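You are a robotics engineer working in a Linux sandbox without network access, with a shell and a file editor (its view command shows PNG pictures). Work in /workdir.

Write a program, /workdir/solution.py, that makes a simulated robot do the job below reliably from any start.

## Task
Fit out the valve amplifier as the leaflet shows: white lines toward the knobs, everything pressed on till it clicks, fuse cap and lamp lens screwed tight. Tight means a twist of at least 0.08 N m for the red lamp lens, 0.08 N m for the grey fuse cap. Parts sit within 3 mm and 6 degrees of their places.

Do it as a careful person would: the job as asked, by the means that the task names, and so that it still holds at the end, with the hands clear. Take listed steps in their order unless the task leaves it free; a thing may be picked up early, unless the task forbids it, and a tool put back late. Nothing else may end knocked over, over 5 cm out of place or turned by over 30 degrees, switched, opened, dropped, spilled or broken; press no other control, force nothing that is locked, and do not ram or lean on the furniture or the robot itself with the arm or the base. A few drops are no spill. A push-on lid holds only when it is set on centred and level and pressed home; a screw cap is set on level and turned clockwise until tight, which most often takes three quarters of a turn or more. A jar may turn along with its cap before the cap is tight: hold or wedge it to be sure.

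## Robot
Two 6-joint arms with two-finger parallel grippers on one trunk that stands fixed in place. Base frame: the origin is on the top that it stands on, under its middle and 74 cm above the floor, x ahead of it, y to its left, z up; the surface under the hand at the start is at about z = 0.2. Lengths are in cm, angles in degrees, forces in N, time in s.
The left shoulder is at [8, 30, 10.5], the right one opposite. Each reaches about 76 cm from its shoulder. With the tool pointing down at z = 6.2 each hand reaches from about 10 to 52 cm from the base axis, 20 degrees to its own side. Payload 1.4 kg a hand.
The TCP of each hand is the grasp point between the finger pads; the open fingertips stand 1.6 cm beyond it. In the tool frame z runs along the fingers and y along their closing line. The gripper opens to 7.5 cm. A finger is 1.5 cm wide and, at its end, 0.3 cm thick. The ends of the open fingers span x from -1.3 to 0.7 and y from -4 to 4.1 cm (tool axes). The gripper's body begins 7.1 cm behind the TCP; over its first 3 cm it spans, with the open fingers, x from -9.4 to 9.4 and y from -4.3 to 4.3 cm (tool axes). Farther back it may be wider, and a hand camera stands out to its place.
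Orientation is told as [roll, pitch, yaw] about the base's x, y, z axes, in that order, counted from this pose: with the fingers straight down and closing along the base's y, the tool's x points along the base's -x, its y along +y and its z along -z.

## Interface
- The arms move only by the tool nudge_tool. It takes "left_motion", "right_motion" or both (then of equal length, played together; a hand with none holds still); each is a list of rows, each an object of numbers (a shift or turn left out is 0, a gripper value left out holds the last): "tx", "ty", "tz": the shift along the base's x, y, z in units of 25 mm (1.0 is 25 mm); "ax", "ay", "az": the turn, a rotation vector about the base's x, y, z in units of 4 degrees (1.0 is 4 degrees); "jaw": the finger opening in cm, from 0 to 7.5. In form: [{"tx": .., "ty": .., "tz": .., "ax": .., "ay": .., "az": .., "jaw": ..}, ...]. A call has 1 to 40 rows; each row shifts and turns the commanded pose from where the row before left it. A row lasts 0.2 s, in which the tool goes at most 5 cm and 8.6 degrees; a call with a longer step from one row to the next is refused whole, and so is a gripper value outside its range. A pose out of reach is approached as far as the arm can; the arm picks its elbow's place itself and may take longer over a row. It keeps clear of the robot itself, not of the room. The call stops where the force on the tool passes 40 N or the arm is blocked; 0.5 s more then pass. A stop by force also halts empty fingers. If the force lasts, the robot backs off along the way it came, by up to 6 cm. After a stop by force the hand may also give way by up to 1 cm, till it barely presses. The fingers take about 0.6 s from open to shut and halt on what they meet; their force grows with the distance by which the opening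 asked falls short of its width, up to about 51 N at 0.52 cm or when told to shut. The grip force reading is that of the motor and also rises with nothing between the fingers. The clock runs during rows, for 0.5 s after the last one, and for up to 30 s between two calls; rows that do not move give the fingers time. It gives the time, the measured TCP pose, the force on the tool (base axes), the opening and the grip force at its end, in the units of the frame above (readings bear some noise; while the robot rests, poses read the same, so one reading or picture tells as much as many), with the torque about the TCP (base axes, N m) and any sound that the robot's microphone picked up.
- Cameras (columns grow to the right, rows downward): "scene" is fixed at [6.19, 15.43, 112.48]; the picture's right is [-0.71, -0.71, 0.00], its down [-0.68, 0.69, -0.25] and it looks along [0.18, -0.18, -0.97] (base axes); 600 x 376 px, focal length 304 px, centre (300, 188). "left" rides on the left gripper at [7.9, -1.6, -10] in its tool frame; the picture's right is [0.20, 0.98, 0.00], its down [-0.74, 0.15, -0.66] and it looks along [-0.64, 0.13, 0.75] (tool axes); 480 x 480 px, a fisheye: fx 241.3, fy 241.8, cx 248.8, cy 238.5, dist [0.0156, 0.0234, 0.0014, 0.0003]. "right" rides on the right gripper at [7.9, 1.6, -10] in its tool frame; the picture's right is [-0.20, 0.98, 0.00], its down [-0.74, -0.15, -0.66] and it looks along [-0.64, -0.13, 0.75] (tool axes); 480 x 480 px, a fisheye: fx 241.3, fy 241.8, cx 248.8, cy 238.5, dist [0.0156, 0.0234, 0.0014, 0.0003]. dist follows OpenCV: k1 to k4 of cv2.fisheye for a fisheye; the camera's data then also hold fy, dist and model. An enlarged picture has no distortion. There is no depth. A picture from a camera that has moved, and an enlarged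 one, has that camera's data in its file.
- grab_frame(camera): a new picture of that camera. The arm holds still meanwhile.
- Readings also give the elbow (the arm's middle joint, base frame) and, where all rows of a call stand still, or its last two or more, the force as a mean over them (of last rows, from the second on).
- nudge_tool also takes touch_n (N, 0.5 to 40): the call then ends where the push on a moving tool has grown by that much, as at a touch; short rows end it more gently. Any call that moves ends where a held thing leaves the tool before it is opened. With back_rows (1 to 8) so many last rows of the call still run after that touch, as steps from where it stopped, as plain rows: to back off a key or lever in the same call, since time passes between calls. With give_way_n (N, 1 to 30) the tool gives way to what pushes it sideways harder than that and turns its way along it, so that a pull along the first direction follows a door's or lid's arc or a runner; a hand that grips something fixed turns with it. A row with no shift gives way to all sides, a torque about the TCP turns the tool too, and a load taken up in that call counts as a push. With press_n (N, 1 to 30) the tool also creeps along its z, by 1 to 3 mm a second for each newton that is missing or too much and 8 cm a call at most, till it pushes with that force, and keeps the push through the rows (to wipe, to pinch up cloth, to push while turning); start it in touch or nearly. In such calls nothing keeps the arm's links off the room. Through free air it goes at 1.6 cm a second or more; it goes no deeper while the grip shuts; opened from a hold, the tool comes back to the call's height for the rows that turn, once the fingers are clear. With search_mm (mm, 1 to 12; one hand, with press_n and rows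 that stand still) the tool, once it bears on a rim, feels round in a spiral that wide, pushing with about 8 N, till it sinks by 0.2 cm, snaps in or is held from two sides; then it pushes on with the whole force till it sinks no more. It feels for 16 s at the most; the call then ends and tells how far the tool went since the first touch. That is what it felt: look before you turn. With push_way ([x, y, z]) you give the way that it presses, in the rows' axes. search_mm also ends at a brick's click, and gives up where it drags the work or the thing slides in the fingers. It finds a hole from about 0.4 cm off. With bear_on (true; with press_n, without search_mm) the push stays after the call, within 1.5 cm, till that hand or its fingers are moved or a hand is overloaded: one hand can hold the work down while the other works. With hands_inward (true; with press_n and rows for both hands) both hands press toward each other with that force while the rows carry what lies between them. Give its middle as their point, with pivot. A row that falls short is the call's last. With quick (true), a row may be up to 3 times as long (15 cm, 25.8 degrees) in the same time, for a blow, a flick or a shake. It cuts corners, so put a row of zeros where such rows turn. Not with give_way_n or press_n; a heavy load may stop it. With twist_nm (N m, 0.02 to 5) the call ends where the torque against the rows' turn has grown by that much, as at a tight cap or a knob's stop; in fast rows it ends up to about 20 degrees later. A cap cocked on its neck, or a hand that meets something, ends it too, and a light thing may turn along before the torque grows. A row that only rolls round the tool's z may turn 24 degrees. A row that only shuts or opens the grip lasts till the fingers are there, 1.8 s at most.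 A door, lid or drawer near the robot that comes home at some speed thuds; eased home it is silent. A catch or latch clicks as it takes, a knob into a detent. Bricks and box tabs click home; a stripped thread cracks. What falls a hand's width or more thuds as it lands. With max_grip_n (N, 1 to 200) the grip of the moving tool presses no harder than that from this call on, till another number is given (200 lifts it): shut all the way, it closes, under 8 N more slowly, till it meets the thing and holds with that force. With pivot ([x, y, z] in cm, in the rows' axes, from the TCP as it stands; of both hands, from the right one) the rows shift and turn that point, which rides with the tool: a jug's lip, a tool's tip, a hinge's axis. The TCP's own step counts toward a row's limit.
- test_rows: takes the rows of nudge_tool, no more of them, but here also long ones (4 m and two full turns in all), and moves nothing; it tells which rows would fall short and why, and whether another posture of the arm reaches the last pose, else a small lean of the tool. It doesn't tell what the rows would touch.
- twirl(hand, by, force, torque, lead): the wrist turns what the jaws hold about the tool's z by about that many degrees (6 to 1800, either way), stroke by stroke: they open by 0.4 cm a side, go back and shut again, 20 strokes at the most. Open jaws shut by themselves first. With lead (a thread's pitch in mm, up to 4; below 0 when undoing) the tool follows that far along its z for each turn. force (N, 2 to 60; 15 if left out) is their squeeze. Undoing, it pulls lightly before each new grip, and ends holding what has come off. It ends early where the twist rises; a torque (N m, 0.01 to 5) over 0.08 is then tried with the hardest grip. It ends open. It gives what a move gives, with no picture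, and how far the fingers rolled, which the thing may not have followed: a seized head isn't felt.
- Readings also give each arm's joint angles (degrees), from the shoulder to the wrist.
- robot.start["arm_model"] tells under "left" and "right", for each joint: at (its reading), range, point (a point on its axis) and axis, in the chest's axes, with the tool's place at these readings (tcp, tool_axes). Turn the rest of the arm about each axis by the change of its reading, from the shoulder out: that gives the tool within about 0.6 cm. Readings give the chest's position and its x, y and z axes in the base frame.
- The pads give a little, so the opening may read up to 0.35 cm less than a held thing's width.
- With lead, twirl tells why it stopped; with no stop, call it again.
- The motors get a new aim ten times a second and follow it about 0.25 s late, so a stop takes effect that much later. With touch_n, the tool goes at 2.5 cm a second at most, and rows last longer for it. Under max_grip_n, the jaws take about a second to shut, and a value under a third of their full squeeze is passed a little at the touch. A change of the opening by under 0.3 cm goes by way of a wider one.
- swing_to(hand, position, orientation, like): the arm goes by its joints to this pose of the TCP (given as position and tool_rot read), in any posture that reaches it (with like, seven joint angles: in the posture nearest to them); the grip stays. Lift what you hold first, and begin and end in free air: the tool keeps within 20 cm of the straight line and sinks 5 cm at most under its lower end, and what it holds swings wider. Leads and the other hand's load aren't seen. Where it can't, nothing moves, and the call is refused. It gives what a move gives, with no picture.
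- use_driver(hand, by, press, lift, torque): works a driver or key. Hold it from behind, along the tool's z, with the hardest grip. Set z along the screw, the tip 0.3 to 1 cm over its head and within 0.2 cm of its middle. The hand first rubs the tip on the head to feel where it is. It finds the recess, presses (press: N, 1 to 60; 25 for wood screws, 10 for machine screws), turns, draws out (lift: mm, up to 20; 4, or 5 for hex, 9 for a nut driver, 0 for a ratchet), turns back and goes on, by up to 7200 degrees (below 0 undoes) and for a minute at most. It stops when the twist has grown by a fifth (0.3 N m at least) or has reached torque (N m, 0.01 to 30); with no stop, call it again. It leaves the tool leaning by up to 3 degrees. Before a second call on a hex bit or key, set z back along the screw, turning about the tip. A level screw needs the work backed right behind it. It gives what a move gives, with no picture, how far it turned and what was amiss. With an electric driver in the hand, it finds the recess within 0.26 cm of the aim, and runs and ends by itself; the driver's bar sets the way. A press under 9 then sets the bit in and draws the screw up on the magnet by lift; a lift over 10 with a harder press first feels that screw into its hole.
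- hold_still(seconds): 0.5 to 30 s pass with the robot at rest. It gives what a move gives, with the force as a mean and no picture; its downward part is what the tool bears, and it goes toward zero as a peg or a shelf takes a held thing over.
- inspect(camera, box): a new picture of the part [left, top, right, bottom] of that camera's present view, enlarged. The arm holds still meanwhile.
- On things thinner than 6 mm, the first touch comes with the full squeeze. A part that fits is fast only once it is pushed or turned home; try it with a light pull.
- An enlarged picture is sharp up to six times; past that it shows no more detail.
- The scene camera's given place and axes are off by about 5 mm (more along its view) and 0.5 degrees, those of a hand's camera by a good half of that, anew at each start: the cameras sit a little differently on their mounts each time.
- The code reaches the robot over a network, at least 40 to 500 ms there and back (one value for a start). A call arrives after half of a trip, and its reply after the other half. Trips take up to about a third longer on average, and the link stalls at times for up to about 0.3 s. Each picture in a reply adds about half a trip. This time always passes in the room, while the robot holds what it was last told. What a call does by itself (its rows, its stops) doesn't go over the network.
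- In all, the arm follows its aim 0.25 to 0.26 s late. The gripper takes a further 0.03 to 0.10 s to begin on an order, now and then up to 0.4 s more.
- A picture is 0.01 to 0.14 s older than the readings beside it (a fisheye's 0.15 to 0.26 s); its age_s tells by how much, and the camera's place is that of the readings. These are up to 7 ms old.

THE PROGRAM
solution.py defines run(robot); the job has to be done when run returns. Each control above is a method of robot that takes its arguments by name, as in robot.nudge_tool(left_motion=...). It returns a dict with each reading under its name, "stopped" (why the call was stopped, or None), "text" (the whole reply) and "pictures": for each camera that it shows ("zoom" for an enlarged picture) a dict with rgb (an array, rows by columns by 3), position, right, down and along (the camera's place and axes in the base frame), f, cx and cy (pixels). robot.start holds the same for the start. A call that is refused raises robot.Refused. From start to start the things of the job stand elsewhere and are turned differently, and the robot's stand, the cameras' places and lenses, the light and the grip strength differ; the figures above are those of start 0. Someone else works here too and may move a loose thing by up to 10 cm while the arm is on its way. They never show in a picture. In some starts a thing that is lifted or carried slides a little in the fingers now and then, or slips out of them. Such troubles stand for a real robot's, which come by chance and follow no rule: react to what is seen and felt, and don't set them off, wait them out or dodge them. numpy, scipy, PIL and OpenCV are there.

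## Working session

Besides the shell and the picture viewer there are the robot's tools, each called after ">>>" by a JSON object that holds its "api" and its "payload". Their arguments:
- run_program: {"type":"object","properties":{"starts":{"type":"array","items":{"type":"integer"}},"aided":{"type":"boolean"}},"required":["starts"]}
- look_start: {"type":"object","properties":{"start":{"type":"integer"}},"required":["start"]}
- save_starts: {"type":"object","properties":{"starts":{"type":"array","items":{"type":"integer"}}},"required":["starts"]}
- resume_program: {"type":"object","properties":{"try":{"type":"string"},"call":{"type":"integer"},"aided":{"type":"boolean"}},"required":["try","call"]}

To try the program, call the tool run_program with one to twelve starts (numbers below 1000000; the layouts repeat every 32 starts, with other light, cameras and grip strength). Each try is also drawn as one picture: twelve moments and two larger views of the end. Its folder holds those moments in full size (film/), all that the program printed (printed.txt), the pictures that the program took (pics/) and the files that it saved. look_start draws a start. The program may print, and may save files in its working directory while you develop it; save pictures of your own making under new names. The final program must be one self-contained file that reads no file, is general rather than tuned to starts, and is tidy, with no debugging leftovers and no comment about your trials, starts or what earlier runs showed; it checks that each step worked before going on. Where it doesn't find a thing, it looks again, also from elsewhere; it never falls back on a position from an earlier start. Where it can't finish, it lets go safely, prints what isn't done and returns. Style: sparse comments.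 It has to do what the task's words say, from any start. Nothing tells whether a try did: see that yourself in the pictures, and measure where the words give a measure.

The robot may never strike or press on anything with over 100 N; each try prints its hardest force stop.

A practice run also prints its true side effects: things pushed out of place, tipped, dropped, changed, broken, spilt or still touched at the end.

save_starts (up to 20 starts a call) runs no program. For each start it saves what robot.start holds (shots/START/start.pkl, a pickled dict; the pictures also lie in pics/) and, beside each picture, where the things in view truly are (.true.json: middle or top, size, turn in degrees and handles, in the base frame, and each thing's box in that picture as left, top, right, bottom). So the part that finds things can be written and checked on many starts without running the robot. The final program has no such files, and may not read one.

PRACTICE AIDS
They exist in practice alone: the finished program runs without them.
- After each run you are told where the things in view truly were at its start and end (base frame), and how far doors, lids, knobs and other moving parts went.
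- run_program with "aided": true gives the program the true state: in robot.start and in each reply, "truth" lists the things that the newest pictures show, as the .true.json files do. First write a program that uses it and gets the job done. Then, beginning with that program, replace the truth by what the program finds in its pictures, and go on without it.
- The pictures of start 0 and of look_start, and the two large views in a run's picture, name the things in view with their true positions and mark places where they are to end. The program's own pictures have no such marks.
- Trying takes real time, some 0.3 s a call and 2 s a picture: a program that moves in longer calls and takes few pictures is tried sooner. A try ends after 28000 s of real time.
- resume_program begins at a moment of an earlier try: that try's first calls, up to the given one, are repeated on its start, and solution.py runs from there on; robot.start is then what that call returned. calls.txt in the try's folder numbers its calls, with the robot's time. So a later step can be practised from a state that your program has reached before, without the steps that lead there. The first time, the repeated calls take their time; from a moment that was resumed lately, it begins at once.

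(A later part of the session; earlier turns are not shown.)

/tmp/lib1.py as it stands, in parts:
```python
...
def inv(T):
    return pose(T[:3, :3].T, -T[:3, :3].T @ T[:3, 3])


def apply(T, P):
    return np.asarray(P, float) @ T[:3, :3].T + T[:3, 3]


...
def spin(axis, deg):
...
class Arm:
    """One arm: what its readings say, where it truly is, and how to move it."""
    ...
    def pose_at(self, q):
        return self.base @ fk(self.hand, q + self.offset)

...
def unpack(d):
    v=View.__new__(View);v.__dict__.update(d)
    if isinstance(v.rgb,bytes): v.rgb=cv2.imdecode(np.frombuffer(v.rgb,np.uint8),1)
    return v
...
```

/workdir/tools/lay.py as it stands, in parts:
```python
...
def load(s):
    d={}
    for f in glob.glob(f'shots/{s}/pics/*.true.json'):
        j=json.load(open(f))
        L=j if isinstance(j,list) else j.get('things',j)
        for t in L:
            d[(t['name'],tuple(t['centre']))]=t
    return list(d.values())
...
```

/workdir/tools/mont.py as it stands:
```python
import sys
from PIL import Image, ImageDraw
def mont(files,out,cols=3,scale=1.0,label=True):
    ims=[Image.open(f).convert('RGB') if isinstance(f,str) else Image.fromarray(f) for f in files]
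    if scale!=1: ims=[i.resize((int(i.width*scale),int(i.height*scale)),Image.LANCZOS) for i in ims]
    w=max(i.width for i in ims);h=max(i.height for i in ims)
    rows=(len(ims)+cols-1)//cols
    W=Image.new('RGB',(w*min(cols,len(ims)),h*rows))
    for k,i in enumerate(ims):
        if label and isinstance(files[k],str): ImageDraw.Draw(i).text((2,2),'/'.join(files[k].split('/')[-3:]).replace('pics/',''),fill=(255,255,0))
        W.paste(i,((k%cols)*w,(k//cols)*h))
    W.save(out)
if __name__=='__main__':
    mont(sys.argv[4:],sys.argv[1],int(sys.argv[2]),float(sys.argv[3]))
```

```bash
cd /workdir; ls runs | tail -5; grep -hE "station|parts|no |TEXT|error" runs/015_start{1,13}/log.txt | cut -c1-190
```

```text
014_start8
015_start1
015_start13
015_start17
015_start20
[39 42s p19] error [ 0.91  0.89 -0.53  0.91 -2.22  1.78 -0.4   0.   -0.28  0.   -0.04 -0.01  0.   -0.13 -0.4  -0.14 -1.14  0.  ]
[39 42s p19] station [-21.  -7.   2.] None
[39 42s p19] station [-21. -30.   2.] None
[39 42s p19] station [  0. -31.   2.] (array([ -4.6 ,   2.35,  87.4 ,  78.56, -10.07,  57.6 ]), np.float64(2.202146368201541), array([-0.22,  0.06,  0.97]))
[42 47s p20] station [ 20. -31.   2.] (array([-6.68, 32.15, 45.73, 81.05,  3.88, 73.54]), np.float64(2.3168853882543665), array([-0.35, -0.04,  0.94]))
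[45 49s p21] station [13.5 -4.   2. ] (array([ -5.39,  18.36,  72.21,  73.42,  16.5 , -78.06]), np.float64(2.0285789978631716), array([-0.15, -0.1 ,  0.98]))
[73 89s p30] error [ 0.54  0.49 -0.79 -4.12 -2.77  1.43  0.23  0.19  0.19  0.06 -0.05 -0.03 -2.26  0.5   0.34  0.7   0.01  0.  ]
[73 89s p30] station [-21.  14.   2.] (array([-35.93,   0.42,  90.44,  81.18, -16.7 ,  44.07]), np.float64(2.283774047946295), array([0.05, 0.24, 0.97]))
[76 96s p31] station [-21.  36.   2.] None
[76 96s p31] station [ 0. 31.  2.] (array([11.88, -9.1 , 99.13, 82.19, -7.79, 74.92]), np.float64(1.908629060259562), array([-0.15,  0.13,  0.98]))
[79 99s p32] station [20. 33.  2.] (array([-0.23, 19.32, 61.21, 78.62, -2.11, 96.49]), np.float64(2.1184432641761948), array([-0.23, -0.07,  0.97]))
[83 106s p33] 15 parts
```

```bash
cd /workdir && python3 - <<'EOF'
import sys,pickle; sys.path+=['/tmp','tools']
from lib1 import *
L=pickle.load(open('runs/015_start1/servo.pkl','rb'))
D=pickle.load(open('runs/015_start1/data.pkl','rb'));a=Arm.__new__(Arm);a.__dict__.update(D['arms']['right'])
M=np.array([2,0,7.8]);R=spin(2,L[0][2][0])
for (t0,a0,q0,v0),(t,aim,q,v) in zip(L,L[1:]):
    js=list(t[0]);o=''
    if v is not None:
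        A=v[1]@inv(a.pose_at(q)@a.mount);B=v[1]@inv(v[0]);o=f'{(apply(A,M)-M)@R} {(apply(B,M)-M)@R}'
    print(js,t[1],'%.2f'%(.85+.11*t[2]),'dq',(q-q0),'lag',(aim-q)[[0,4]],o)
EOF
```

```text
[3, 4] 1 0.96 dq [ 0.    0.02  0.   -0.01  0.   -0.  ] lag [0.01 0.47] [-0.07 -0.01  0.01] [-0.08  0.02  0.  ]
[3, 4] 1 1.07 dq [ 0.1  -0.02 -0.03  0.06  0.2   0.  ] lag [-0.09  0.27] [-0.07 -0.04 -0.02] [-0.08 -0.05 -0.02]
[3, 4] 1 1.18 dq [-0.1   0.02  0.01  0.12  0.17 -0.01] lag [0.01 0.3 ] [-0.08  0.03 -0.  ] [-0.09  0.05 -0.01]
[3, 4] 1 1.29 dq [ 0.   -0.02 -0.01  0.1   0.22  0.04] lag [0.01 0.26] [-0.08  0.   -0.02] [-0.09  0.02 -0.02]
[3, 4] 1 1.40 dq [ 0.08  0.01  0.02  0.03  0.09 -0.04] lag [-0.07  0.38] [-0.07 -0.03 -0.  ] [-0.09 -0.03 -0.01]
[3, 4] 1 1.51 dq [-0.07  0.01 -0.01  0.28  0.29  0.02] lag [-0.    0.18] [-0.06  0.01  0.  ] [-0.07  0.02 -0.  ]
[3, 4] 1 1.62 dq [ 0.09 -0.02  0.02  0.2   0.21 -0.  ] lag [-0.09  0.26] [-0.06 -0.04 -0.01] [-0.07 -0.05 -0.01]
[3, 4] 1 1.73 dq [ 0.01  0.02 -0.    0.31  0.33 -0.02] lag [-0.1   0.15] [-0.07 -0.05  0.  ] [-0.08 -0.06 -0.  ]
[3, 4] 1 1.84 dq [-0.06 -0.01 -0.02  0.65  0.34  0.01] lag [-0.04  0.13] [-0.07 -0.03 -0.01] [-0.07 -0.03 -0.02]
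[3, 4] 1 1.95 dq [-0.13  0.    0.    0.52  0.44  0.08] lag [0.09 0.03] [-0.06  0.06 -0.01] [-0.06  0.09 -0.01]
[3, 4] 1 2.06 dq [ 0.06 -0.01  0.    0.62  0.6  -0.01] lag [ 0.03 -0.12] [-0.08  0.03 -0.02] [-0.08  0.03 -0.02]
[3, 4] 1 2.17 dq [ 0.02  0.02 -0.01  0.36  0.49  0.02] lag [ 0.   -0.02] [-0.07  0.01 -0.01] [-0.07  0.01 -0.01]
[3, 4] 1 2.28 dq [ 0.08  0.    0.04  0.57  0.4  -0.02] lag [-0.08  0.07] [-0.07 -0.05  0.01] [-0.07 -0.06  0.01]
[3, 4] -1 0.85 dq [ 0.09 -0.02 -0.01 -0.03 -0.13 -0.09] lag [-0.09 -0.35] [-0.08 -0.05 -0.01] [-0.07 -0.1  -0.01]
[3, 4] -1 0.96 dq [-0.09  0.01 -0.   -0.    0.02  0.09] lag [-0.  -0.5] [-0.08 -0.01 -0.01] [-0.07 -0.03 -0.  ]
[3, 4] -1 1.07 dq [ 0.01  0.   -0.   -0.    0.   -0.  ] lag [-0.01 -0.47] [-0.07 -0.03 -0.  ] [-0.06 -0.05  0.  ]
[3, 4] -1 1.18 dq [-0.03 -0.   -0.03 -0.04 -0.01  0.02] lag [ 0.02 -0.46] [-0.08 -0.01 -0.02] [-0.07 -0.03 -0.02]
[3, 4] -1 1.29 dq [-0.08  0.    0.   -0.1  -0.   -0.01] lag [ 0.09 -0.47] [-0.08  0.03 -0.02] [-0.07  0.04 -0.02]
[3, 4] -1 1.40 dq [ 0.17  0.02 -0.   -0.08 -0.07 -0.03] lag [-0.08 -0.4 ] [-0.09 -0.04 -0.01] [-0.08 -0.09 -0.01]
[3, 4] -1 1.51 dq [-0.05 -0.    0.01 -0.1   0.01  0.02] lag [-0.03 -0.48] [-0.1  -0.04 -0.01] [-0.09 -0.07 -0.01]
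[3, 4] -1 1.62 dq [-0.06 -0.01  0.01 -0.19 -0.03 -0.01] lag [ 0.04 -0.44] [-0.08  0.   -0.02] [-0.07 -0.01 -0.01]
[3, 4] -1 1.73 dq [ 0.05  0.01  0.   -0.1  -0.14  0.02] lag [-0.02 -0.33] [-0.09 -0.02 -0.02] [-0.08 -0.04 -0.01]
[3, 4] -1 1.84 dq [-0.01 -0.01  0.03 -0.38 -0.14 -0.03] lag [-0.01 -0.34] [-0.07 -0.04 -0.01] [-0.07 -0.05 -0.01]
[3, 4] -1 1.95 dq [-0.2   0.04 -0.   -0.43 -0.03  0.01] lag [ 0.19 -0.45] [-0.08  0.08  0.01] [-0.07  0.11  0.01]
[3, 4] -1 2.06 dq [ 0.08  0.01 -0.01 -0.4  -0.19 -0.02] lag [ 0.11 -0.28] [-0.08  0.03  0.01] [-0.07  0.04  0.01]
[3, 4] -1 2.17 dq [ 0.12 -0.03 -0.01 -0.61 -0.21 -0.03] lag [-0.01 -0.26] [-0.08 -0.03 -0.02] [-0.08 -0.05 -0.02]
[3, 4] -1 2.28 dq [-0.    0.02  0.01 -0.4  -0.39 -0.03] lag [-0.01 -0.08] [-0.06 -0.03 -0.  ] [-0.06 -0.03 -0.  ]
[2, 5] 1 0.85 dq [ 0.01 -0.02  0.08 -0.03  0.02  0.09] lag [-0.01 -0.02] 
[2, 5] 1 0.96 dq [-0.03  0.07  0.27  0.03 -0.02  0.  ] lag [ 0.02 -0.  ] 
[2, 5] 1 1.07 dq [ 0.05 -0.05  0.03  0.    0.02  0.02] lag [-0.03 -0.02] 
[2, 5] 1 1.18 dq [ 0.09  0.05 -0.02 -0.   -0.    0.01] lag [-0.12 -0.02] 
[2, 5] 1 1.29 dq [-0.01 -0.06  0.03  0.01 -0.01 -0.04] lag [-0.11 -0.01] 
[2, 5] 1 1.40 dq [-0.    0.07  0.37 -0.01 -0.01  0.03] lag [-0.1  0. ] 
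[2, 5] 1 1.51 dq [-0.1  -0.08  0.3   0.02  0.02 -0.01] lag [-0.01 -0.02] 
[2, 5] 1 1.62 dq [-0.02  0.02  0.82 -0.01 -0.02  0.08] lag [ 0.01 -0.  ] 
[2, 5] 1 1.73 dq [-0.   -0.01  0.6   0.02  0.02  0.12] lag [ 0.01 -0.03] 
[2, 5] 1 1.84 dq [-0.07 -0.    1.18 -0.02 -0.01  0.38] lag [ 0.08 -0.02] 
[2, 5] 1 1.95 dq [ 0.07  0.02  0.72  0.01 -0.01  0.43] lag [ 0.01 -0.  ] 
[2, 5] 1 2.06 dq [-0.1  -0.03  1.01 -0.    0.02  0.32] lag [ 0.11 -0.03] 
[2, 5] 1 2.17 dq [ 0.01 -0.    1.19  0.09 -0.    0.6 ] lag [ 0.1  -0.03] 
[2, 5] 1 2.28 dq [-0.02 -0.    0.57 -0.02 -0.06  0.58] lag [0.12 0.03] 
[2, 5] -1 0.85 dq [-0.07  0.02 -0.08  0.02  0.05 -0.02] lag [ 0.07 -0.05] 
[2, 5] -1 0.96 dq [ 0.19 -0.02 -0.02 -0.03 -0.08 -0.09] lag [-0.12  0.03] 
[2, 5] -1 1.07 dq [-0.09 -0.   -0.02  0.    0.06 -0.01] lag [-0.03 -0.03] 
[2, 5] -1 1.18 dq [ 0.19  0.02 -0.07  0.03 -0.08 -0.09] lag [-0.22  0.04] 
[2, 5] -1 1.29 dq [-0.19 -0.04 -0.01 -0.02  0.1  -0.  ] lag [-0.03 -0.05] 
[2, 5] -1 1.40 dq [-0.04  0.02 -0.21 -0.02 -0.04 -0.12] lag [ 0.02 -0.01] 
[2, 5] -1 1.51 dq [ 0.13  0.   -0.28  0.05 -0.06 -0.01] lag [-0.11  0.05] 
[2, 5] -1 1.62 dq [-0.08 -0.   -0.29 -0.05  0.07 -0.05] lag [-0.03 -0.02] 
[2, 5] -1 1.73 dq [-0.01 -0.01 -0.24  0.01  0.03  0.01] lag [-0.02 -0.06] 
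[2, 5] -1 1.84 dq [-0.09  0.02 -0.07  0.02  0.01 -0.2 ] lag [ 0.07 -0.07] 
[2, 5] -1 1.95 dq [ 0.19 -0.   -0.6   0.   -0.05 -0.08] lag [-0.12 -0.02] 
[2, 5] -1 2.06 dq [-0.19  0.   -0.89 -0.01  0.01 -0.18] lag [ 0.07 -0.03] 
[2, 5] -1 2.17 dq [ 0.09  0.02 -0.69 -0.08 -0.01 -0.26] lag [-0.02 -0.02] 
[2, 5] -1 2.28 dq [ 0.19  0.07 -1.31  0.04  0.01 -0.49] lag [-0.21 -0.03] 
[0, 1] 1 0.85 dq [-0.07  0.01  0.   -0.01  0.13  0.08] lag [ 0.26 -0.13] [-0.08 -0.1   0.02] [-0.08 -0.03  0.01]
[0, 1] 1 0.96 dq [ 0.1   0.12  0.01 -0.01 -0.11 -0.05] lag [ 0.09 -0.02] [-0.08 -0.11  0.02] [-0.08 -0.09  0.01]
[0, 1] 1 1.07 dq [-0.    0.09 -0.    0.01 -0.   -0.05] lag [ 0.19 -0.02] [-0.08 -0.11 -0.01] [-0.08 -0.06 -0.02]
[0, 1] 1 1.18 dq [ 0.08  0.06 -0.02 -0.01 -0.    0.01] lag [ 0.11 -0.01] [-0.09 -0.14  0.  ] [-0.09 -0.11 -0.01]
[0, 1] 1 1.29 dq [-0.01  0.31  0.02 -0.01  0.02 -0.  ] lag [ 0.2  -0.03] [-0.08 -0.12  0.01] [-0.08 -0.07  0.01]
[0, 1] 1 1.40 dq [ 0.04  0.25 -0.01  0.01 -0.07  0.01] lag [0.15 0.04] [-0.08 -0.11  0.01] [-0.08 -0.07 -0.  ]
[0, 1] 1 1.51 dq [ 0.04  0.55  0.   -0.    0.02 -0.03] lag [0.15 0.02] [-0.08 -0.12  0.  ] [-0.08 -0.08  0.  ]
[0, 1] 1 1.62 dq [ 0.07  0.48 -0.03  0.02  0.01  0.04] lag [0.12 0.  ] [-0.08 -0.1  -0.01] [-0.08 -0.07 -0.01]
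[0, 1] 1 1.73 dq [-0.    0.37  0.03 -0.02  0.02 -0.01] lag [ 0.19 -0.02] [-0.08 -0.1  -0.01] [-0.08 -0.05 -0.01]
[0, 1] 1 1.84 dq [ 0.08  0.54 -0.02  0.01 -0.02  0.  ] lag [0.11 0.  ] [-0.08 -0.13 -0.01] [-0.08 -0.09 -0.01]
[0, 1] 1 1.95 dq [ 0.11  0.46  0.03 -0.   -0.07 -0.02] lag [0.08 0.07] [-0.09 -0.1   0.01] [-0.09 -0.07  0.01]
[0, 1] 1 2.06 dq [ 0.2   0.7   0.   -0.   -0.   -0.02] lag [-0.01  0.07] [-0.09 -0.08 -0.01] [-0.09 -0.08 -0.  ]
[0, 1] 1 2.17 dq [ 0.17  0.3  -0.01  0.    0.01  0.01] lag [0.02 0.06] [-0.1  -0.09  0.01] [-0.1  -0.08  0.  ]
[0, 1] 1 2.28 dq [ 0.34  0.67  0.08 -0.02  0.01  0.01] lag [-0.16  0.05] [-0.07 -0.1  -0.01] [-0.07 -0.14  0.  ]
[0, 1] -1 0.85 dq [-0.25  0.   -0.   -0.    0.04  0.03] lag [ 0.06 -0.04] [-0.08  0.04 -0.  ] [-0.08  0.05  0.01]
[0, 1] -1 0.96 dq [-0.09 -0.    0.    0.    0.   -0.01] lag [-0.1  -0.05] [-0.08  0.08 -0.01] [-0.08  0.05  0.01]
[0, 1] -1 1.07 dq [-0.04 -0.    0.    0.   -0.01 -0.03] lag [-0.15 -0.04] [-0.07  0.09 -0.01] [-0.07  0.05  0.01]
[0, 1] -1 1.18 dq [-0.05 -0.01 -0.01  0.01  0.03  0.07] lag [-0.14 -0.06] [-0.07  0.1  -0.01] [-0.07  0.06  0.  ]
[0, 1] -1 1.29 dq [ 0.01  0.   -0.   -0.   -0.01 -0.05] lag [-0.19 -0.05] [-0.08  0.09 -0.  ] [-0.08  0.03  0.01]
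[0, 1] -1 1.40 dq [-0.   -0.01 -0.    0.    0.   -0.  ] lag [-0.19 -0.05] [-0.07  0.08  0.  ] [-0.07  0.03  0.02]
[0, 1] -1 1.51 dq [-0.01 -0.   -0.06  0.   -0.01  0.01] lag [-0.18 -0.04] [-0.09  0.08 -0.03] [-0.09  0.02 -0.01]
[0, 1] -1 1.62 dq [ 0.01  0.   -0.01 -0.    0.   -0.01] lag [-0.2  -0.05] [-0.1   0.06 -0.01] [-0.1   0.01  0.01]
[0, 1] -1 1.73 dq [-0.02 -0.01 -0.    0.    0.04  0.01] lag [-0.17 -0.09] [-0.09  0.05 -0.01] [-0.09  0.    0.  ]
[0, 1] -1 1.84 dq [-0.09 -0.06  0.02  0.01  0.01  0.04] lag [-0.1 -0.1] [-0.08  0.09 -0.03] [-0.08  0.06 -0.02]
[0, 1] -1 1.95 dq [-0.03 -0.05  0.05 -0.05 -0.01  0.02] lag [-0.16 -0.09] [-0.09  0.08 -0.01] [-0.1   0.03  0.01]
[0, 1] -1 2.06 dq [-0.1  -0.04 -0.04  0.04  0.   -0.  ] lag [-0.09 -0.09] [-0.09  0.07 -0.02] [-0.09  0.04 -0.  ]
[0, 1] -1 2.17 dq [-0.09  0.   -0.   -0.    0.   -0.01] lag [-0.1  -0.09] [-0.08  0.09 -0.  ] [-0.08  0.06  0.01]
[0, 1] -1 2.28 dq [-0.02 -0.04 -0.02 -0.01 -0.01  0.01] lag [-0.17 -0.08] [-0.09  0.07  0.  ] [-0.09  0.02  0.02]
```

```bash
cd /workdir && python3 - <<'EOF'
import sys,pickle; sys.path+=['/tmp','tools']
from lib1 import *
from mont import mont
ims=[]
for s in (1,17,20):
    D=pickle.load(open(f'runs/015_start{s}/data.pkl','rb'))
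    seen=set()
    for name,p,t,h,v,qs in D['close']:
        if t and t.get('tilt',0)>30 and (name,tuple(p)) not in seen: ims.append(unpack(v).rgb);seen.add((name,tuple(p)))
mont(ims[:9],'/tmp/m.png',3,1.15)
EOF
```

```text
(no output)
```

View /tmp/m.png

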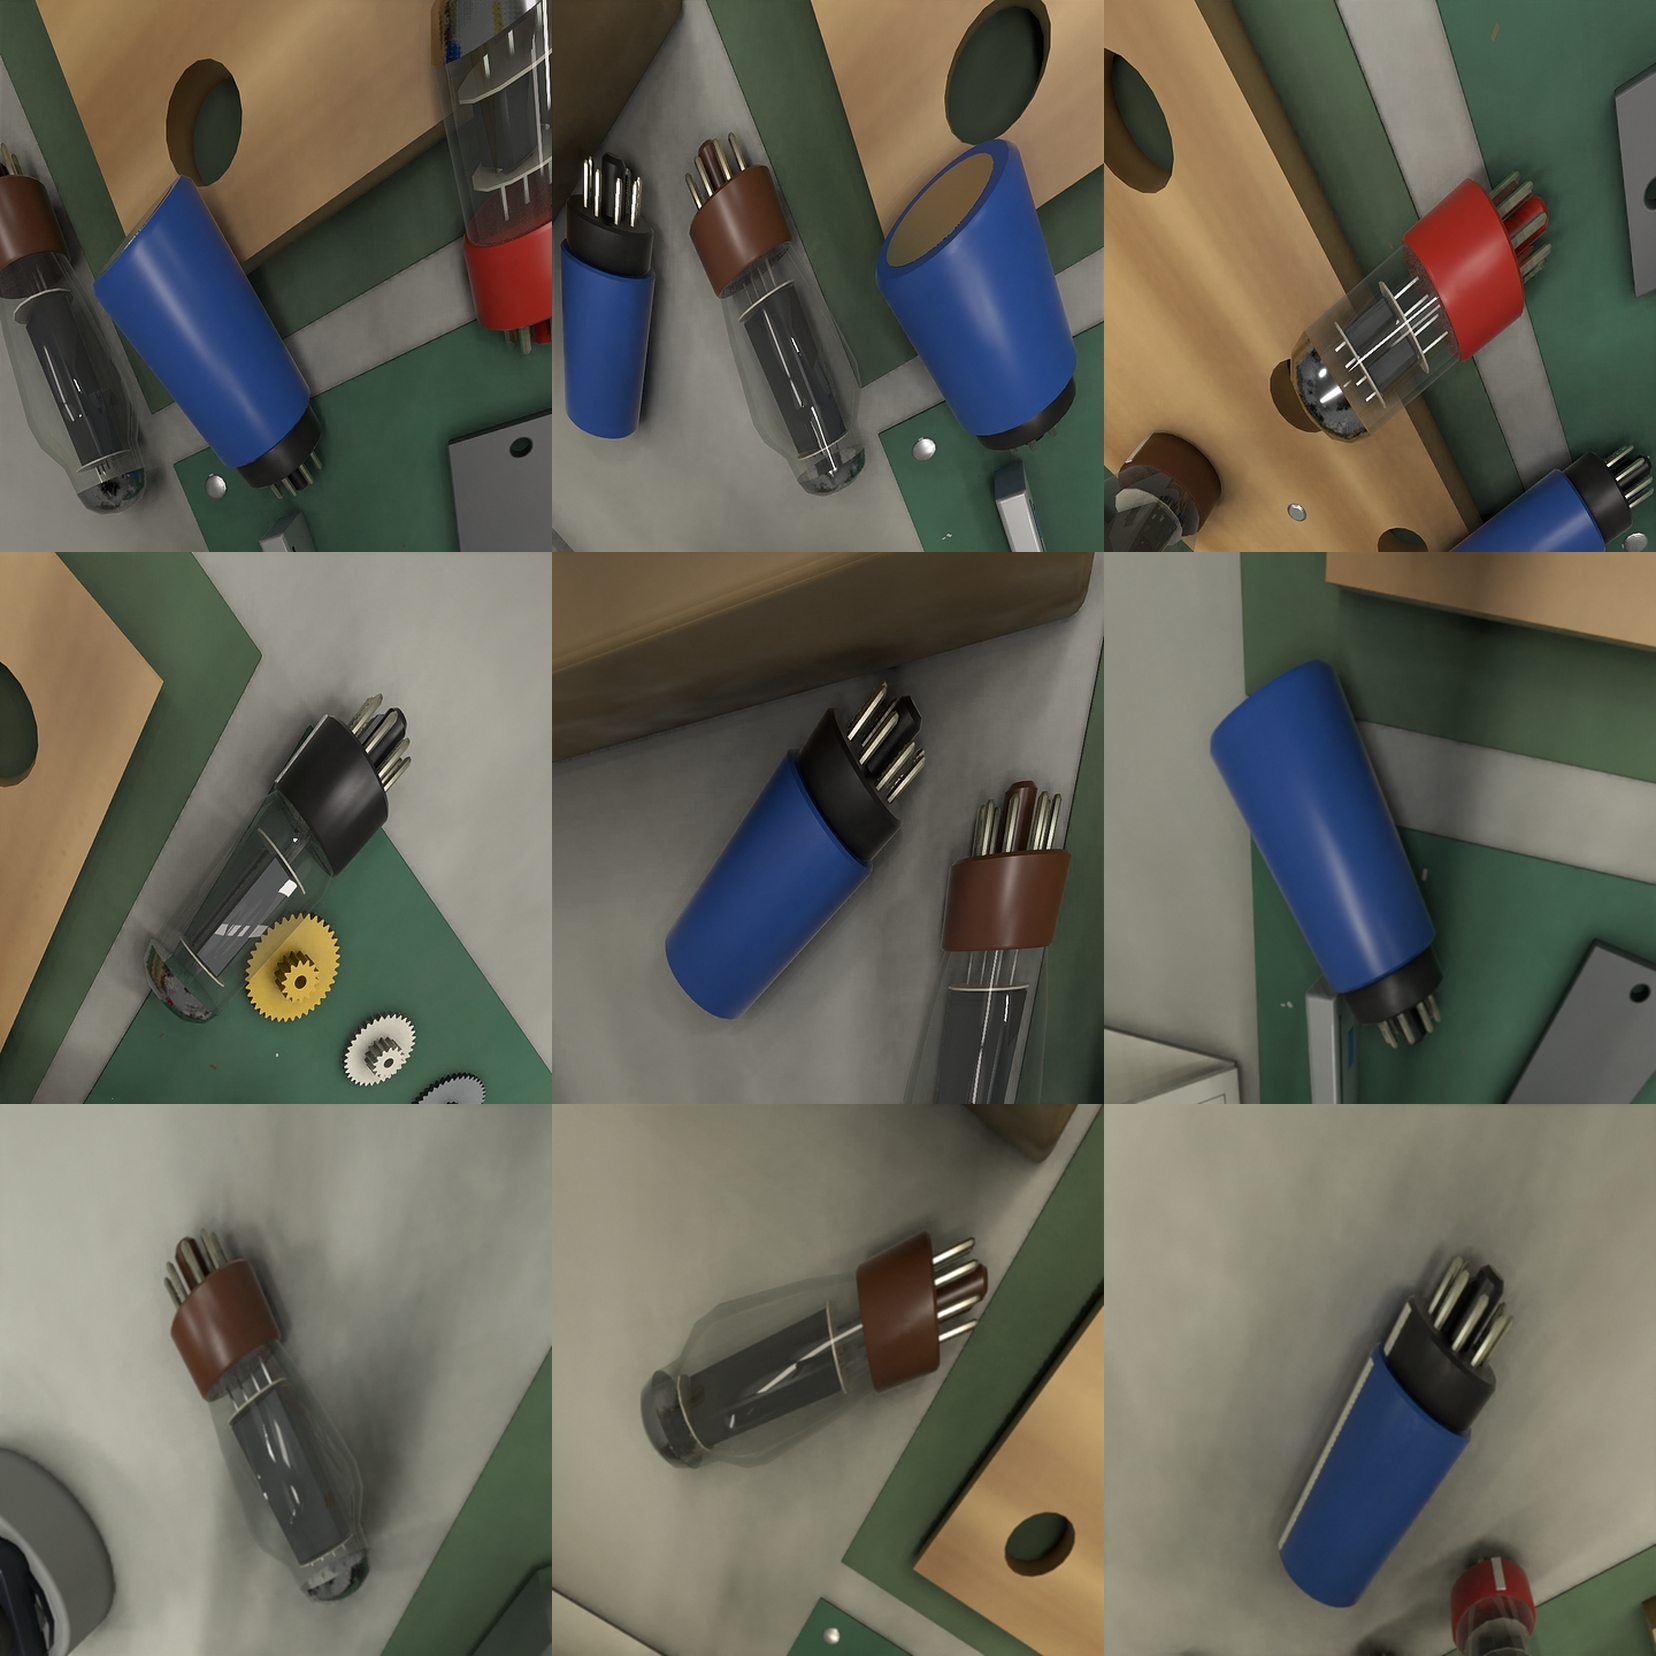

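```bash
cd /workdir; ls; ls src exp tools runs; wc -l src/*.py exp/*.py; cat mk.sh
```

```text
exp
mk.sh
pics
runs
shots
solution.py
src
start0
tools
exp:
base.py
dev.py
e1.py
e2.py
e3.py
e4.py
e5.py
e6.py
e7.py
r6.py
r7.py
r8.py

runs:
003_start0
004_start3
004_start8
005_start40
005_start8
006_start12
007_start10
008_start10
008_start12
008_start17
008_start20
008_start21
008_start28
009_start20
009_start28
010_start17
010_start20
010_start21
011_start21
012_start13
012_start8
013_start8
014_start8
015_start1
015_start13
015_start17
015_start20

src:
arm.py
bench.py
cam.py
kin.py
parts.py
room.py
route.py

tools:
fitarm.py
fitarm2.py
fitarm3.py
fitarm4.py
lay.py
mont.py
pnp0.py
yc.py
  180 src/arm.py
   82 src/bench.py
   63 src/cam.py
  116 src/kin.py
   40 src/parts.py
   94 src/room.py
   56 src/route.py
   33 exp/base.py
   23 exp/dev.py
   29 exp/e1.py
   19 exp/e2.py
   30 exp/e3.py
   21 exp/e4.py
   35 exp/e5.py
   69 exp/e6.py
  128 exp/e7.py
   14 exp/r6.py
   14 exp/r7.py
   43 exp/r8.py
 1089 total
cat src/kin.py src/cam.py src/bench.py src/room.py src/arm.py src/route.py src/parts.py exp/dev.py exp/e6.py exp/e7.py > /tmp/lib1.py; cat /tmp/lib1.py $1 > solution.py; python3 -c "import ast;ast.parse(open('solution.py').read())"
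```

```bash
cd /workdir; cat src/kin.py src/cam.py src/bench.py
```

```text
import math
import numpy as np
import cv2
from scipy.optimize import least_squares
from scipy.spatial.transform import Rotation

UP = np.array([0.0, 0.0, 1.0])
TOOL_DOWN = np.diag([-1.0, 1.0, -1.0])
SIDE = {"left": 1.0, "right": -1.0}
UPPER, FORE, WRIST, ELBOW_KINK = 26.39, 25.23, 7.39, 13.78
HAND = np.array([4.40, 0.0, 16.63])
SHOULDER_X, SHOULDER_Y, SHOULDER_Z, SHOULDER_OUT = 6.0, 30.0, 10.5, 2.0


def unit(v):
    v = np.asarray(v, float)
    return v / (np.linalg.norm(v, axis=-1, keepdims=True) + 1e-12)


def rot(v):
    """Rotation matrix of a rotation vector in degrees."""
    return Rotation.from_rotvec(np.radians(v)).as_matrix()


def rotvec(R):
    return np.degrees(Rotation.from_matrix(R).as_rotvec())


def pose(R=None, p=(0, 0, 0)):
    T = np.eye(4)
    if R is not None:
        T[:3, :3] = R
    T[:3, 3] = p
    return T


def inv(T):
    return pose(T[:3, :3].T, -T[:3, :3].T @ T[:3, 3])


def apply(T, P):
    return np.asarray(P, float) @ T[:3, :3].T + T[:3, 3]


def limits(hand):
    turn = (-173, 148) if hand == "left" else (-148, 173)
    return np.array([turn, (-88, 118), (2, 175), (-88, 88), (-88, 88), (-118, 118)], float)


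def from_reading(hand, j):
    s = SIDE[hand]
    return np.array([-s * j[0], j[1], j[3], j[4], s * (j[5] - 90), s * j[6]])


def to_reading(hand, q):
    s = SIDE[hand]
    return [float(v) for v in (-s * q[0], q[1], 0, q[2], q[3], 90 + s * q[4], s * q[5])]


def spin(axis, deg):
    a = np.radians(deg)
    c, s = np.cos(a), np.sin(a)
    R = np.zeros(np.shape(a) + (3, 3))
    i, j = (axis + 1) % 3, (axis + 2) % 3
    R[..., axis, axis] = 1
    R[..., i, i] = R[..., j, j] = c
    R[..., j, i], R[..., i, j] = s, -s
    return R


def chain(hand, q):
    """Tool pose and the shoulder, elbow, wrist and hand joints for joint angles (..., 6)."""
    q = np.asarray(q, float)
    A = spin(2, q[..., 0])
    shoulder = np.array([SHOULDER_X, SIDE[hand] * SHOULDER_Y, SHOULDER_Z]) + SHOULDER_OUT * A[..., 0]
    elbow = shoulder + UPPER * (A @ spin(1, q[..., 1]))[..., 2]
    wrist = elbow + FORE * (A @ spin(1, q[..., 1] + q[..., 2] - ELBOW_KINK))[..., 2]
    B = A @ spin(1, q[..., 1] + q[..., 2] + q[..., 3] - 180)
    knuckle = wrist - WRIST * B[..., 2]
    R = B @ spin(0, q[..., 4]) @ spin(2, q[..., 5]) @ TOOL_DOWN
    T = np.zeros(q.shape[:-1] + (4, 4))
    T[..., :3, :3], T[..., :3, 3], T[..., 3, 3] = R, knuckle + R @ HAND, 1
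    return T, np.stack([shoulder, elbow, wrist, knuckle], -2)


def fk(hand, q):
    return chain(hand, q)[0]


def ik(hand, T):
    """Joint angles for tool poses (..., 4, 4) and the margin to the nearest joint limit."""
    R, p = T[..., :3, :3], T[..., :3, 3]
    k = p - R @ HAND - np.array([SHOULDER_X, SIDE[hand] * SHOULDER_Y, SHOULDER_Z])
    a = np.degrees(np.arctan2(k[..., 1], k[..., 0]))
    M = spin(2, -a) @ R @ TOOL_DOWN
    side = np.degrees(np.arcsin(np.clip(-M[..., 1, 2], -1, 1)))
    pitch = np.arctan2(M[..., 0, 2], M[..., 2, 2])
    roll = np.degrees(np.arctan2(M[..., 1, 0], M[..., 1, 1]))
    r = np.hypot(k[..., 0], k[..., 1]) - SHOULDER_OUT + WRIST * np.sin(pitch)
    z = k[..., 2] + WRIST * np.cos(pitch)
    c = (r * r + z * z - UPPER ** 2 - FORE ** 2) / (2 * UPPER * FORE)
    bend = np.arccos(np.clip(c, -1, 1))
    q1 = np.degrees(np.arctan2(r, z) - np.arctan2(FORE * np.sin(bend), UPPER + FORE * np.cos(bend)))
    q2 = np.degrees(bend) + ELBOW_KINK
    q = np.stack([a, q1, q2, np.degrees(pitch) + 180 - q1 - q2, side, roll], -1)
    lim = limits(hand)
    margin = np.minimum(q - lim[:, 0], lim[:, 1] - q).min(-1)
    margin = np.minimum(margin, np.where(c < 1, np.degrees(bend) - 15, -15 - 100 * (c - 1)))
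    return q, margin


def jacobian(hand, q, point=(0, 0, 0)):
    """Shift (cm) of a tool point and turn (degrees) per degree of each joint."""
    T = fk(hand, q + np.r_[np.eye(6), -np.eye(6)] * 0.05)
    p = T[:, :3, :3] @ np.asarray(point, float) + T[:, :3, 3]
    return np.r_[(p[:6] - p[6:]).T, rotvec(T[:6, :3, :3] @ T[6:, :3, :3].transpose(0, 2, 1)).T] * 10


class View:
    """A picture with its lens and the pose of its camera."""

    def __init__(self, pic, T=None):
        self.rgb = pic["rgb"]
        self.f = np.array([pic["f"], pic.get("fy", pic["f"])], float)
        self.c = np.array([pic["cx"], pic["cy"]], float) - 0.5
        self.dist = np.array(pic["dist"], float) if pic.get("model") == "fisheye" else None
        u, _, vt = np.linalg.svd(np.c_[pic["right"], pic["down"], pic["along"]])
        self.told = pose(u @ vt, pic["position"])
        self.T = self.told if T is None else T

    @property
    def eye(self):
        return self.T[:3, 3]

    def bend(self, th):
        return th * (1 + np.polyval(np.r_[self.dist[::-1], 0], th * th))

    def project(self, P, T=None):
        T = self.T if T is None else T
        p = (np.asarray(P, float) - T[:3, 3]) @ T[:3, :3]
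        if self.dist is None:
            return self.c + self.f * p[..., :2] / np.maximum(p[..., 2:], 1e-3)
        r = np.hypot(p[..., :1], p[..., 1:2]) + 1e-9
        return self.c + self.f * p[..., :2] * self.bend(np.arctan2(r, p[..., 2:])) / r

    def ray(self, uv):
        m = (np.asarray(uv, float) - self.c) / self.f
        if self.dist is None:
            d = unit(np.concatenate([m, np.ones_like(m[..., :1])], -1))
        else:
            r = np.linalg.norm(m, axis=-1, keepdims=True) + 1e-9
            grid = np.linspace(0, 1.7, 400)
            th = np.interp(r, self.bend(grid), grid)
            d = np.concatenate([m / r * np.sin(th), np.cos(th)], -1)
        return d @ self.T[:3, :3].T

    def on_plane(self, uv, z):
        d = self.ray(uv)
        return self.eye + d * (z - self.eye[2]) / d[..., 2:]

    def inside(self, uv, edge=1):
        h, w = self.rgb.shape[:2]
        ok = (uv[..., 0] >= edge) & (uv[..., 0] <= w - 1 - edge) & (uv[..., 1] >= edge) & (uv[..., 1] <= h - 1 - edge)
        if self.dist is not None:
            ok &= np.linalg.norm((uv - self.c) / self.f, axis=-1) < 1.08
        return ok

    def read(self, uv, image=None):
        image = self.rgb if image is None else image
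        flat = np.clip(uv, -1e4, 1e4).reshape(-1, 2).astype(np.float32)
        n = len(flat)
        grid = np.resize(flat, (max(1, -(-n // 512)), 512, 2))
        out = cv2.remap(image, grid, None, cv2.INTER_LINEAR, borderMode=cv2.BORDER_REPLICATE)
        return out.reshape((-1,) + image.shape[2:])[:n].reshape(uv.shape[:-1] + image.shape[2:])


def nudged(T, x):
    """T shifted by x[:3] (cm) and turned about its own origin by x[3:] (degrees), in world axes."""
    return pose(rot(x[3:6]) @ T[:3, :3], T[:3, 3] + x[:3])


# All places are told in the bench frame: on the table under the middle of the chassis, knobs toward -x.
MAT, DECK, SOCKET_TOP, RACK_TOP = 0.2, 6.3, 7.8, 2.0
SOCKETS = np.array([(x, y, SOCKET_TOP) for x, y in
                    ((1.5, 12.6), (1.5, 6.6), (1.5, 0.2), (1.5, -6.4), (1.5, -12.6), (8.5, 3.0), (8.5, -3.0))])


def lattice(centre, half, step):
    """A level grid of points; rows run along x, columns along y."""
    gx, gy = (np.arange(-round(h / step), round(h / step) + 1) * step for h in np.broadcast_to(half, 2))
    return np.stack(np.meshgrid(gx, gy, [0.0], indexing="ij"), -1)[:, :, 0] + centre


def peak(score):
    """Offset of a map's highest point from the map's middle, in cells, and its height."""
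    at = np.array(np.unravel_index(score.argmax(), score.shape))
    fine = np.zeros(2)
    if (at > 0).all() and (at < np.array(score.shape) - 1).all():
        for k, line in enumerate((score[at[0] - 1:at[0] + 2, at[1]], score[at[0], at[1] - 1:at[1] + 2])):
            fine[k] = 0.5 * (line[0] - line[2]) / (line[0] - 2 * line[1] + line[2] - 1e-9)
    return at + fine - (np.array(score.shape) - 1) / 2, float(score.max())


def draw_socket():
    x, y, _ = np.moveaxis(lattice(0, 2.2, 0.02), -1, 0)
    r = np.hypot(x, y)
    face = np.where(r < 1.6, 1.0, 0.55)
    for a in np.radians(22.5 + 45 * np.arange(8)):
        face[np.hypot(x - 0.875 * np.cos(a), y - 0.875 * np.sin(a)) < 0.16] = 0.25
    face[(r < 0.43) | ((x < 0) & (x > -0.68) & (abs(y) < 0.16))] = 0.28
    face[(x < -1.12) & (x > -1.48) & (abs(y) < 0.1)] = 0.3
    return face.astype(np.float32)


SOCKET_FACE = draw_socket()


def match_socket(view, place, reach, step, half):
    """Pixel of the empty socket nearest to a place, and how well it matches."""
    blur = max(0.6 * step, 0.9 * np.linalg.norm(place - view.eye) / view.f[0])
    cells = (lattice(0, half, step) / 0.02 + 110).astype(np.float32)
    face = cv2.remap(cv2.GaussianBlur(SOCKET_FACE, (0, 0), blur / 0.02), cells[..., 1], cells[..., 0], cv2.INTER_LINEAR)
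    seen = view.read(view.project(lattice(place, round(half / step) * step + reach, step)))[..., 1].astype(np.float32)
    off, score = peak(cv2.matchTemplate(seen, face, cv2.TM_CCOEFF_NORMED))
    uv = view.project(place + np.r_[off * step, 0])
    return uv, score * view.inside(uv, 1.2 * view.f[0] / np.linalg.norm(place - view.eye))


def sight_sockets(view, places, reach, doubt):
    """Corrects the view's pose by the empty sockets; gives those found and their pixels."""
    first = view.T
    for reach, step, half, least in ((reach, 0.1, 2.0, 0.6), (0.8, 0.1, 1.8, 0.7), (0.25, 0.05, 1.15, 0.8)):
        uv, score = map(np.array, zip(*(match_socket(view, p, reach, step, half) for p in places)))
        ok = score > least
        if ok.sum() < 4:
            view.T = first
            return None
        pixel = step * view.f[0] / np.linalg.norm(places.mean(0) - view.eye) * min(1.0, reach / 2)
        fit = least_squares(lambda x: np.r_[(view.project(places[ok], nudged(first, x)) - uv[ok]).ravel() / pixel,
                                            x / np.repeat(doubt, 3)], np.zeros(6), loss="soft_l1")
        view.T = nudged(first, fit.x)
    ok[ok] = np.abs(fit.fun[:-6]).reshape(-1, 2).max(1) < 10
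    return (places[ok], uv[ok]) if ok.sum() >= 4 else None


def guess_chassis(view):
    """Likely chassis poses in the frame of the view's pose, best first, from the pattern of pale sockets."""
    step, middle = 0.3, view.on_plane(view.c, SOCKET_TOP)
    grid = lattice(middle, 66, step)
    uv = view.project(grid)
    grey = np.log(view.read(uv)[..., :2].mean(-1) + 10).astype(np.float32)
    r = np.linalg.norm(lattice(0, 2.7, step), axis=-1)
    disc, ring = r < 1.5, (r > 2.0) & (r < 2.7)
    spot = np.clip(cv2.filter2D(grey, -1, disc / disc.sum() - ring / ring.sum()), -0.1, 0.2) * view.inside(uv)
    found = []
    for turn in range(-60, 61, 3):
        shifts = np.round(SOCKETS @ spin(2, turn).T / step).astype(int)
        total = sum(np.roll(spot, -s[:2], (0, 1)) for s in shifts)
        off, score = peak(cv2.GaussianBlur(total, (0, 0), 1))
        found.append((score, pose(spin(2, turn), np.r_[middle[:2] + off * step, 0])))
    return [T for _, T in sorted(found, key=lambda f: -f[0])]
```

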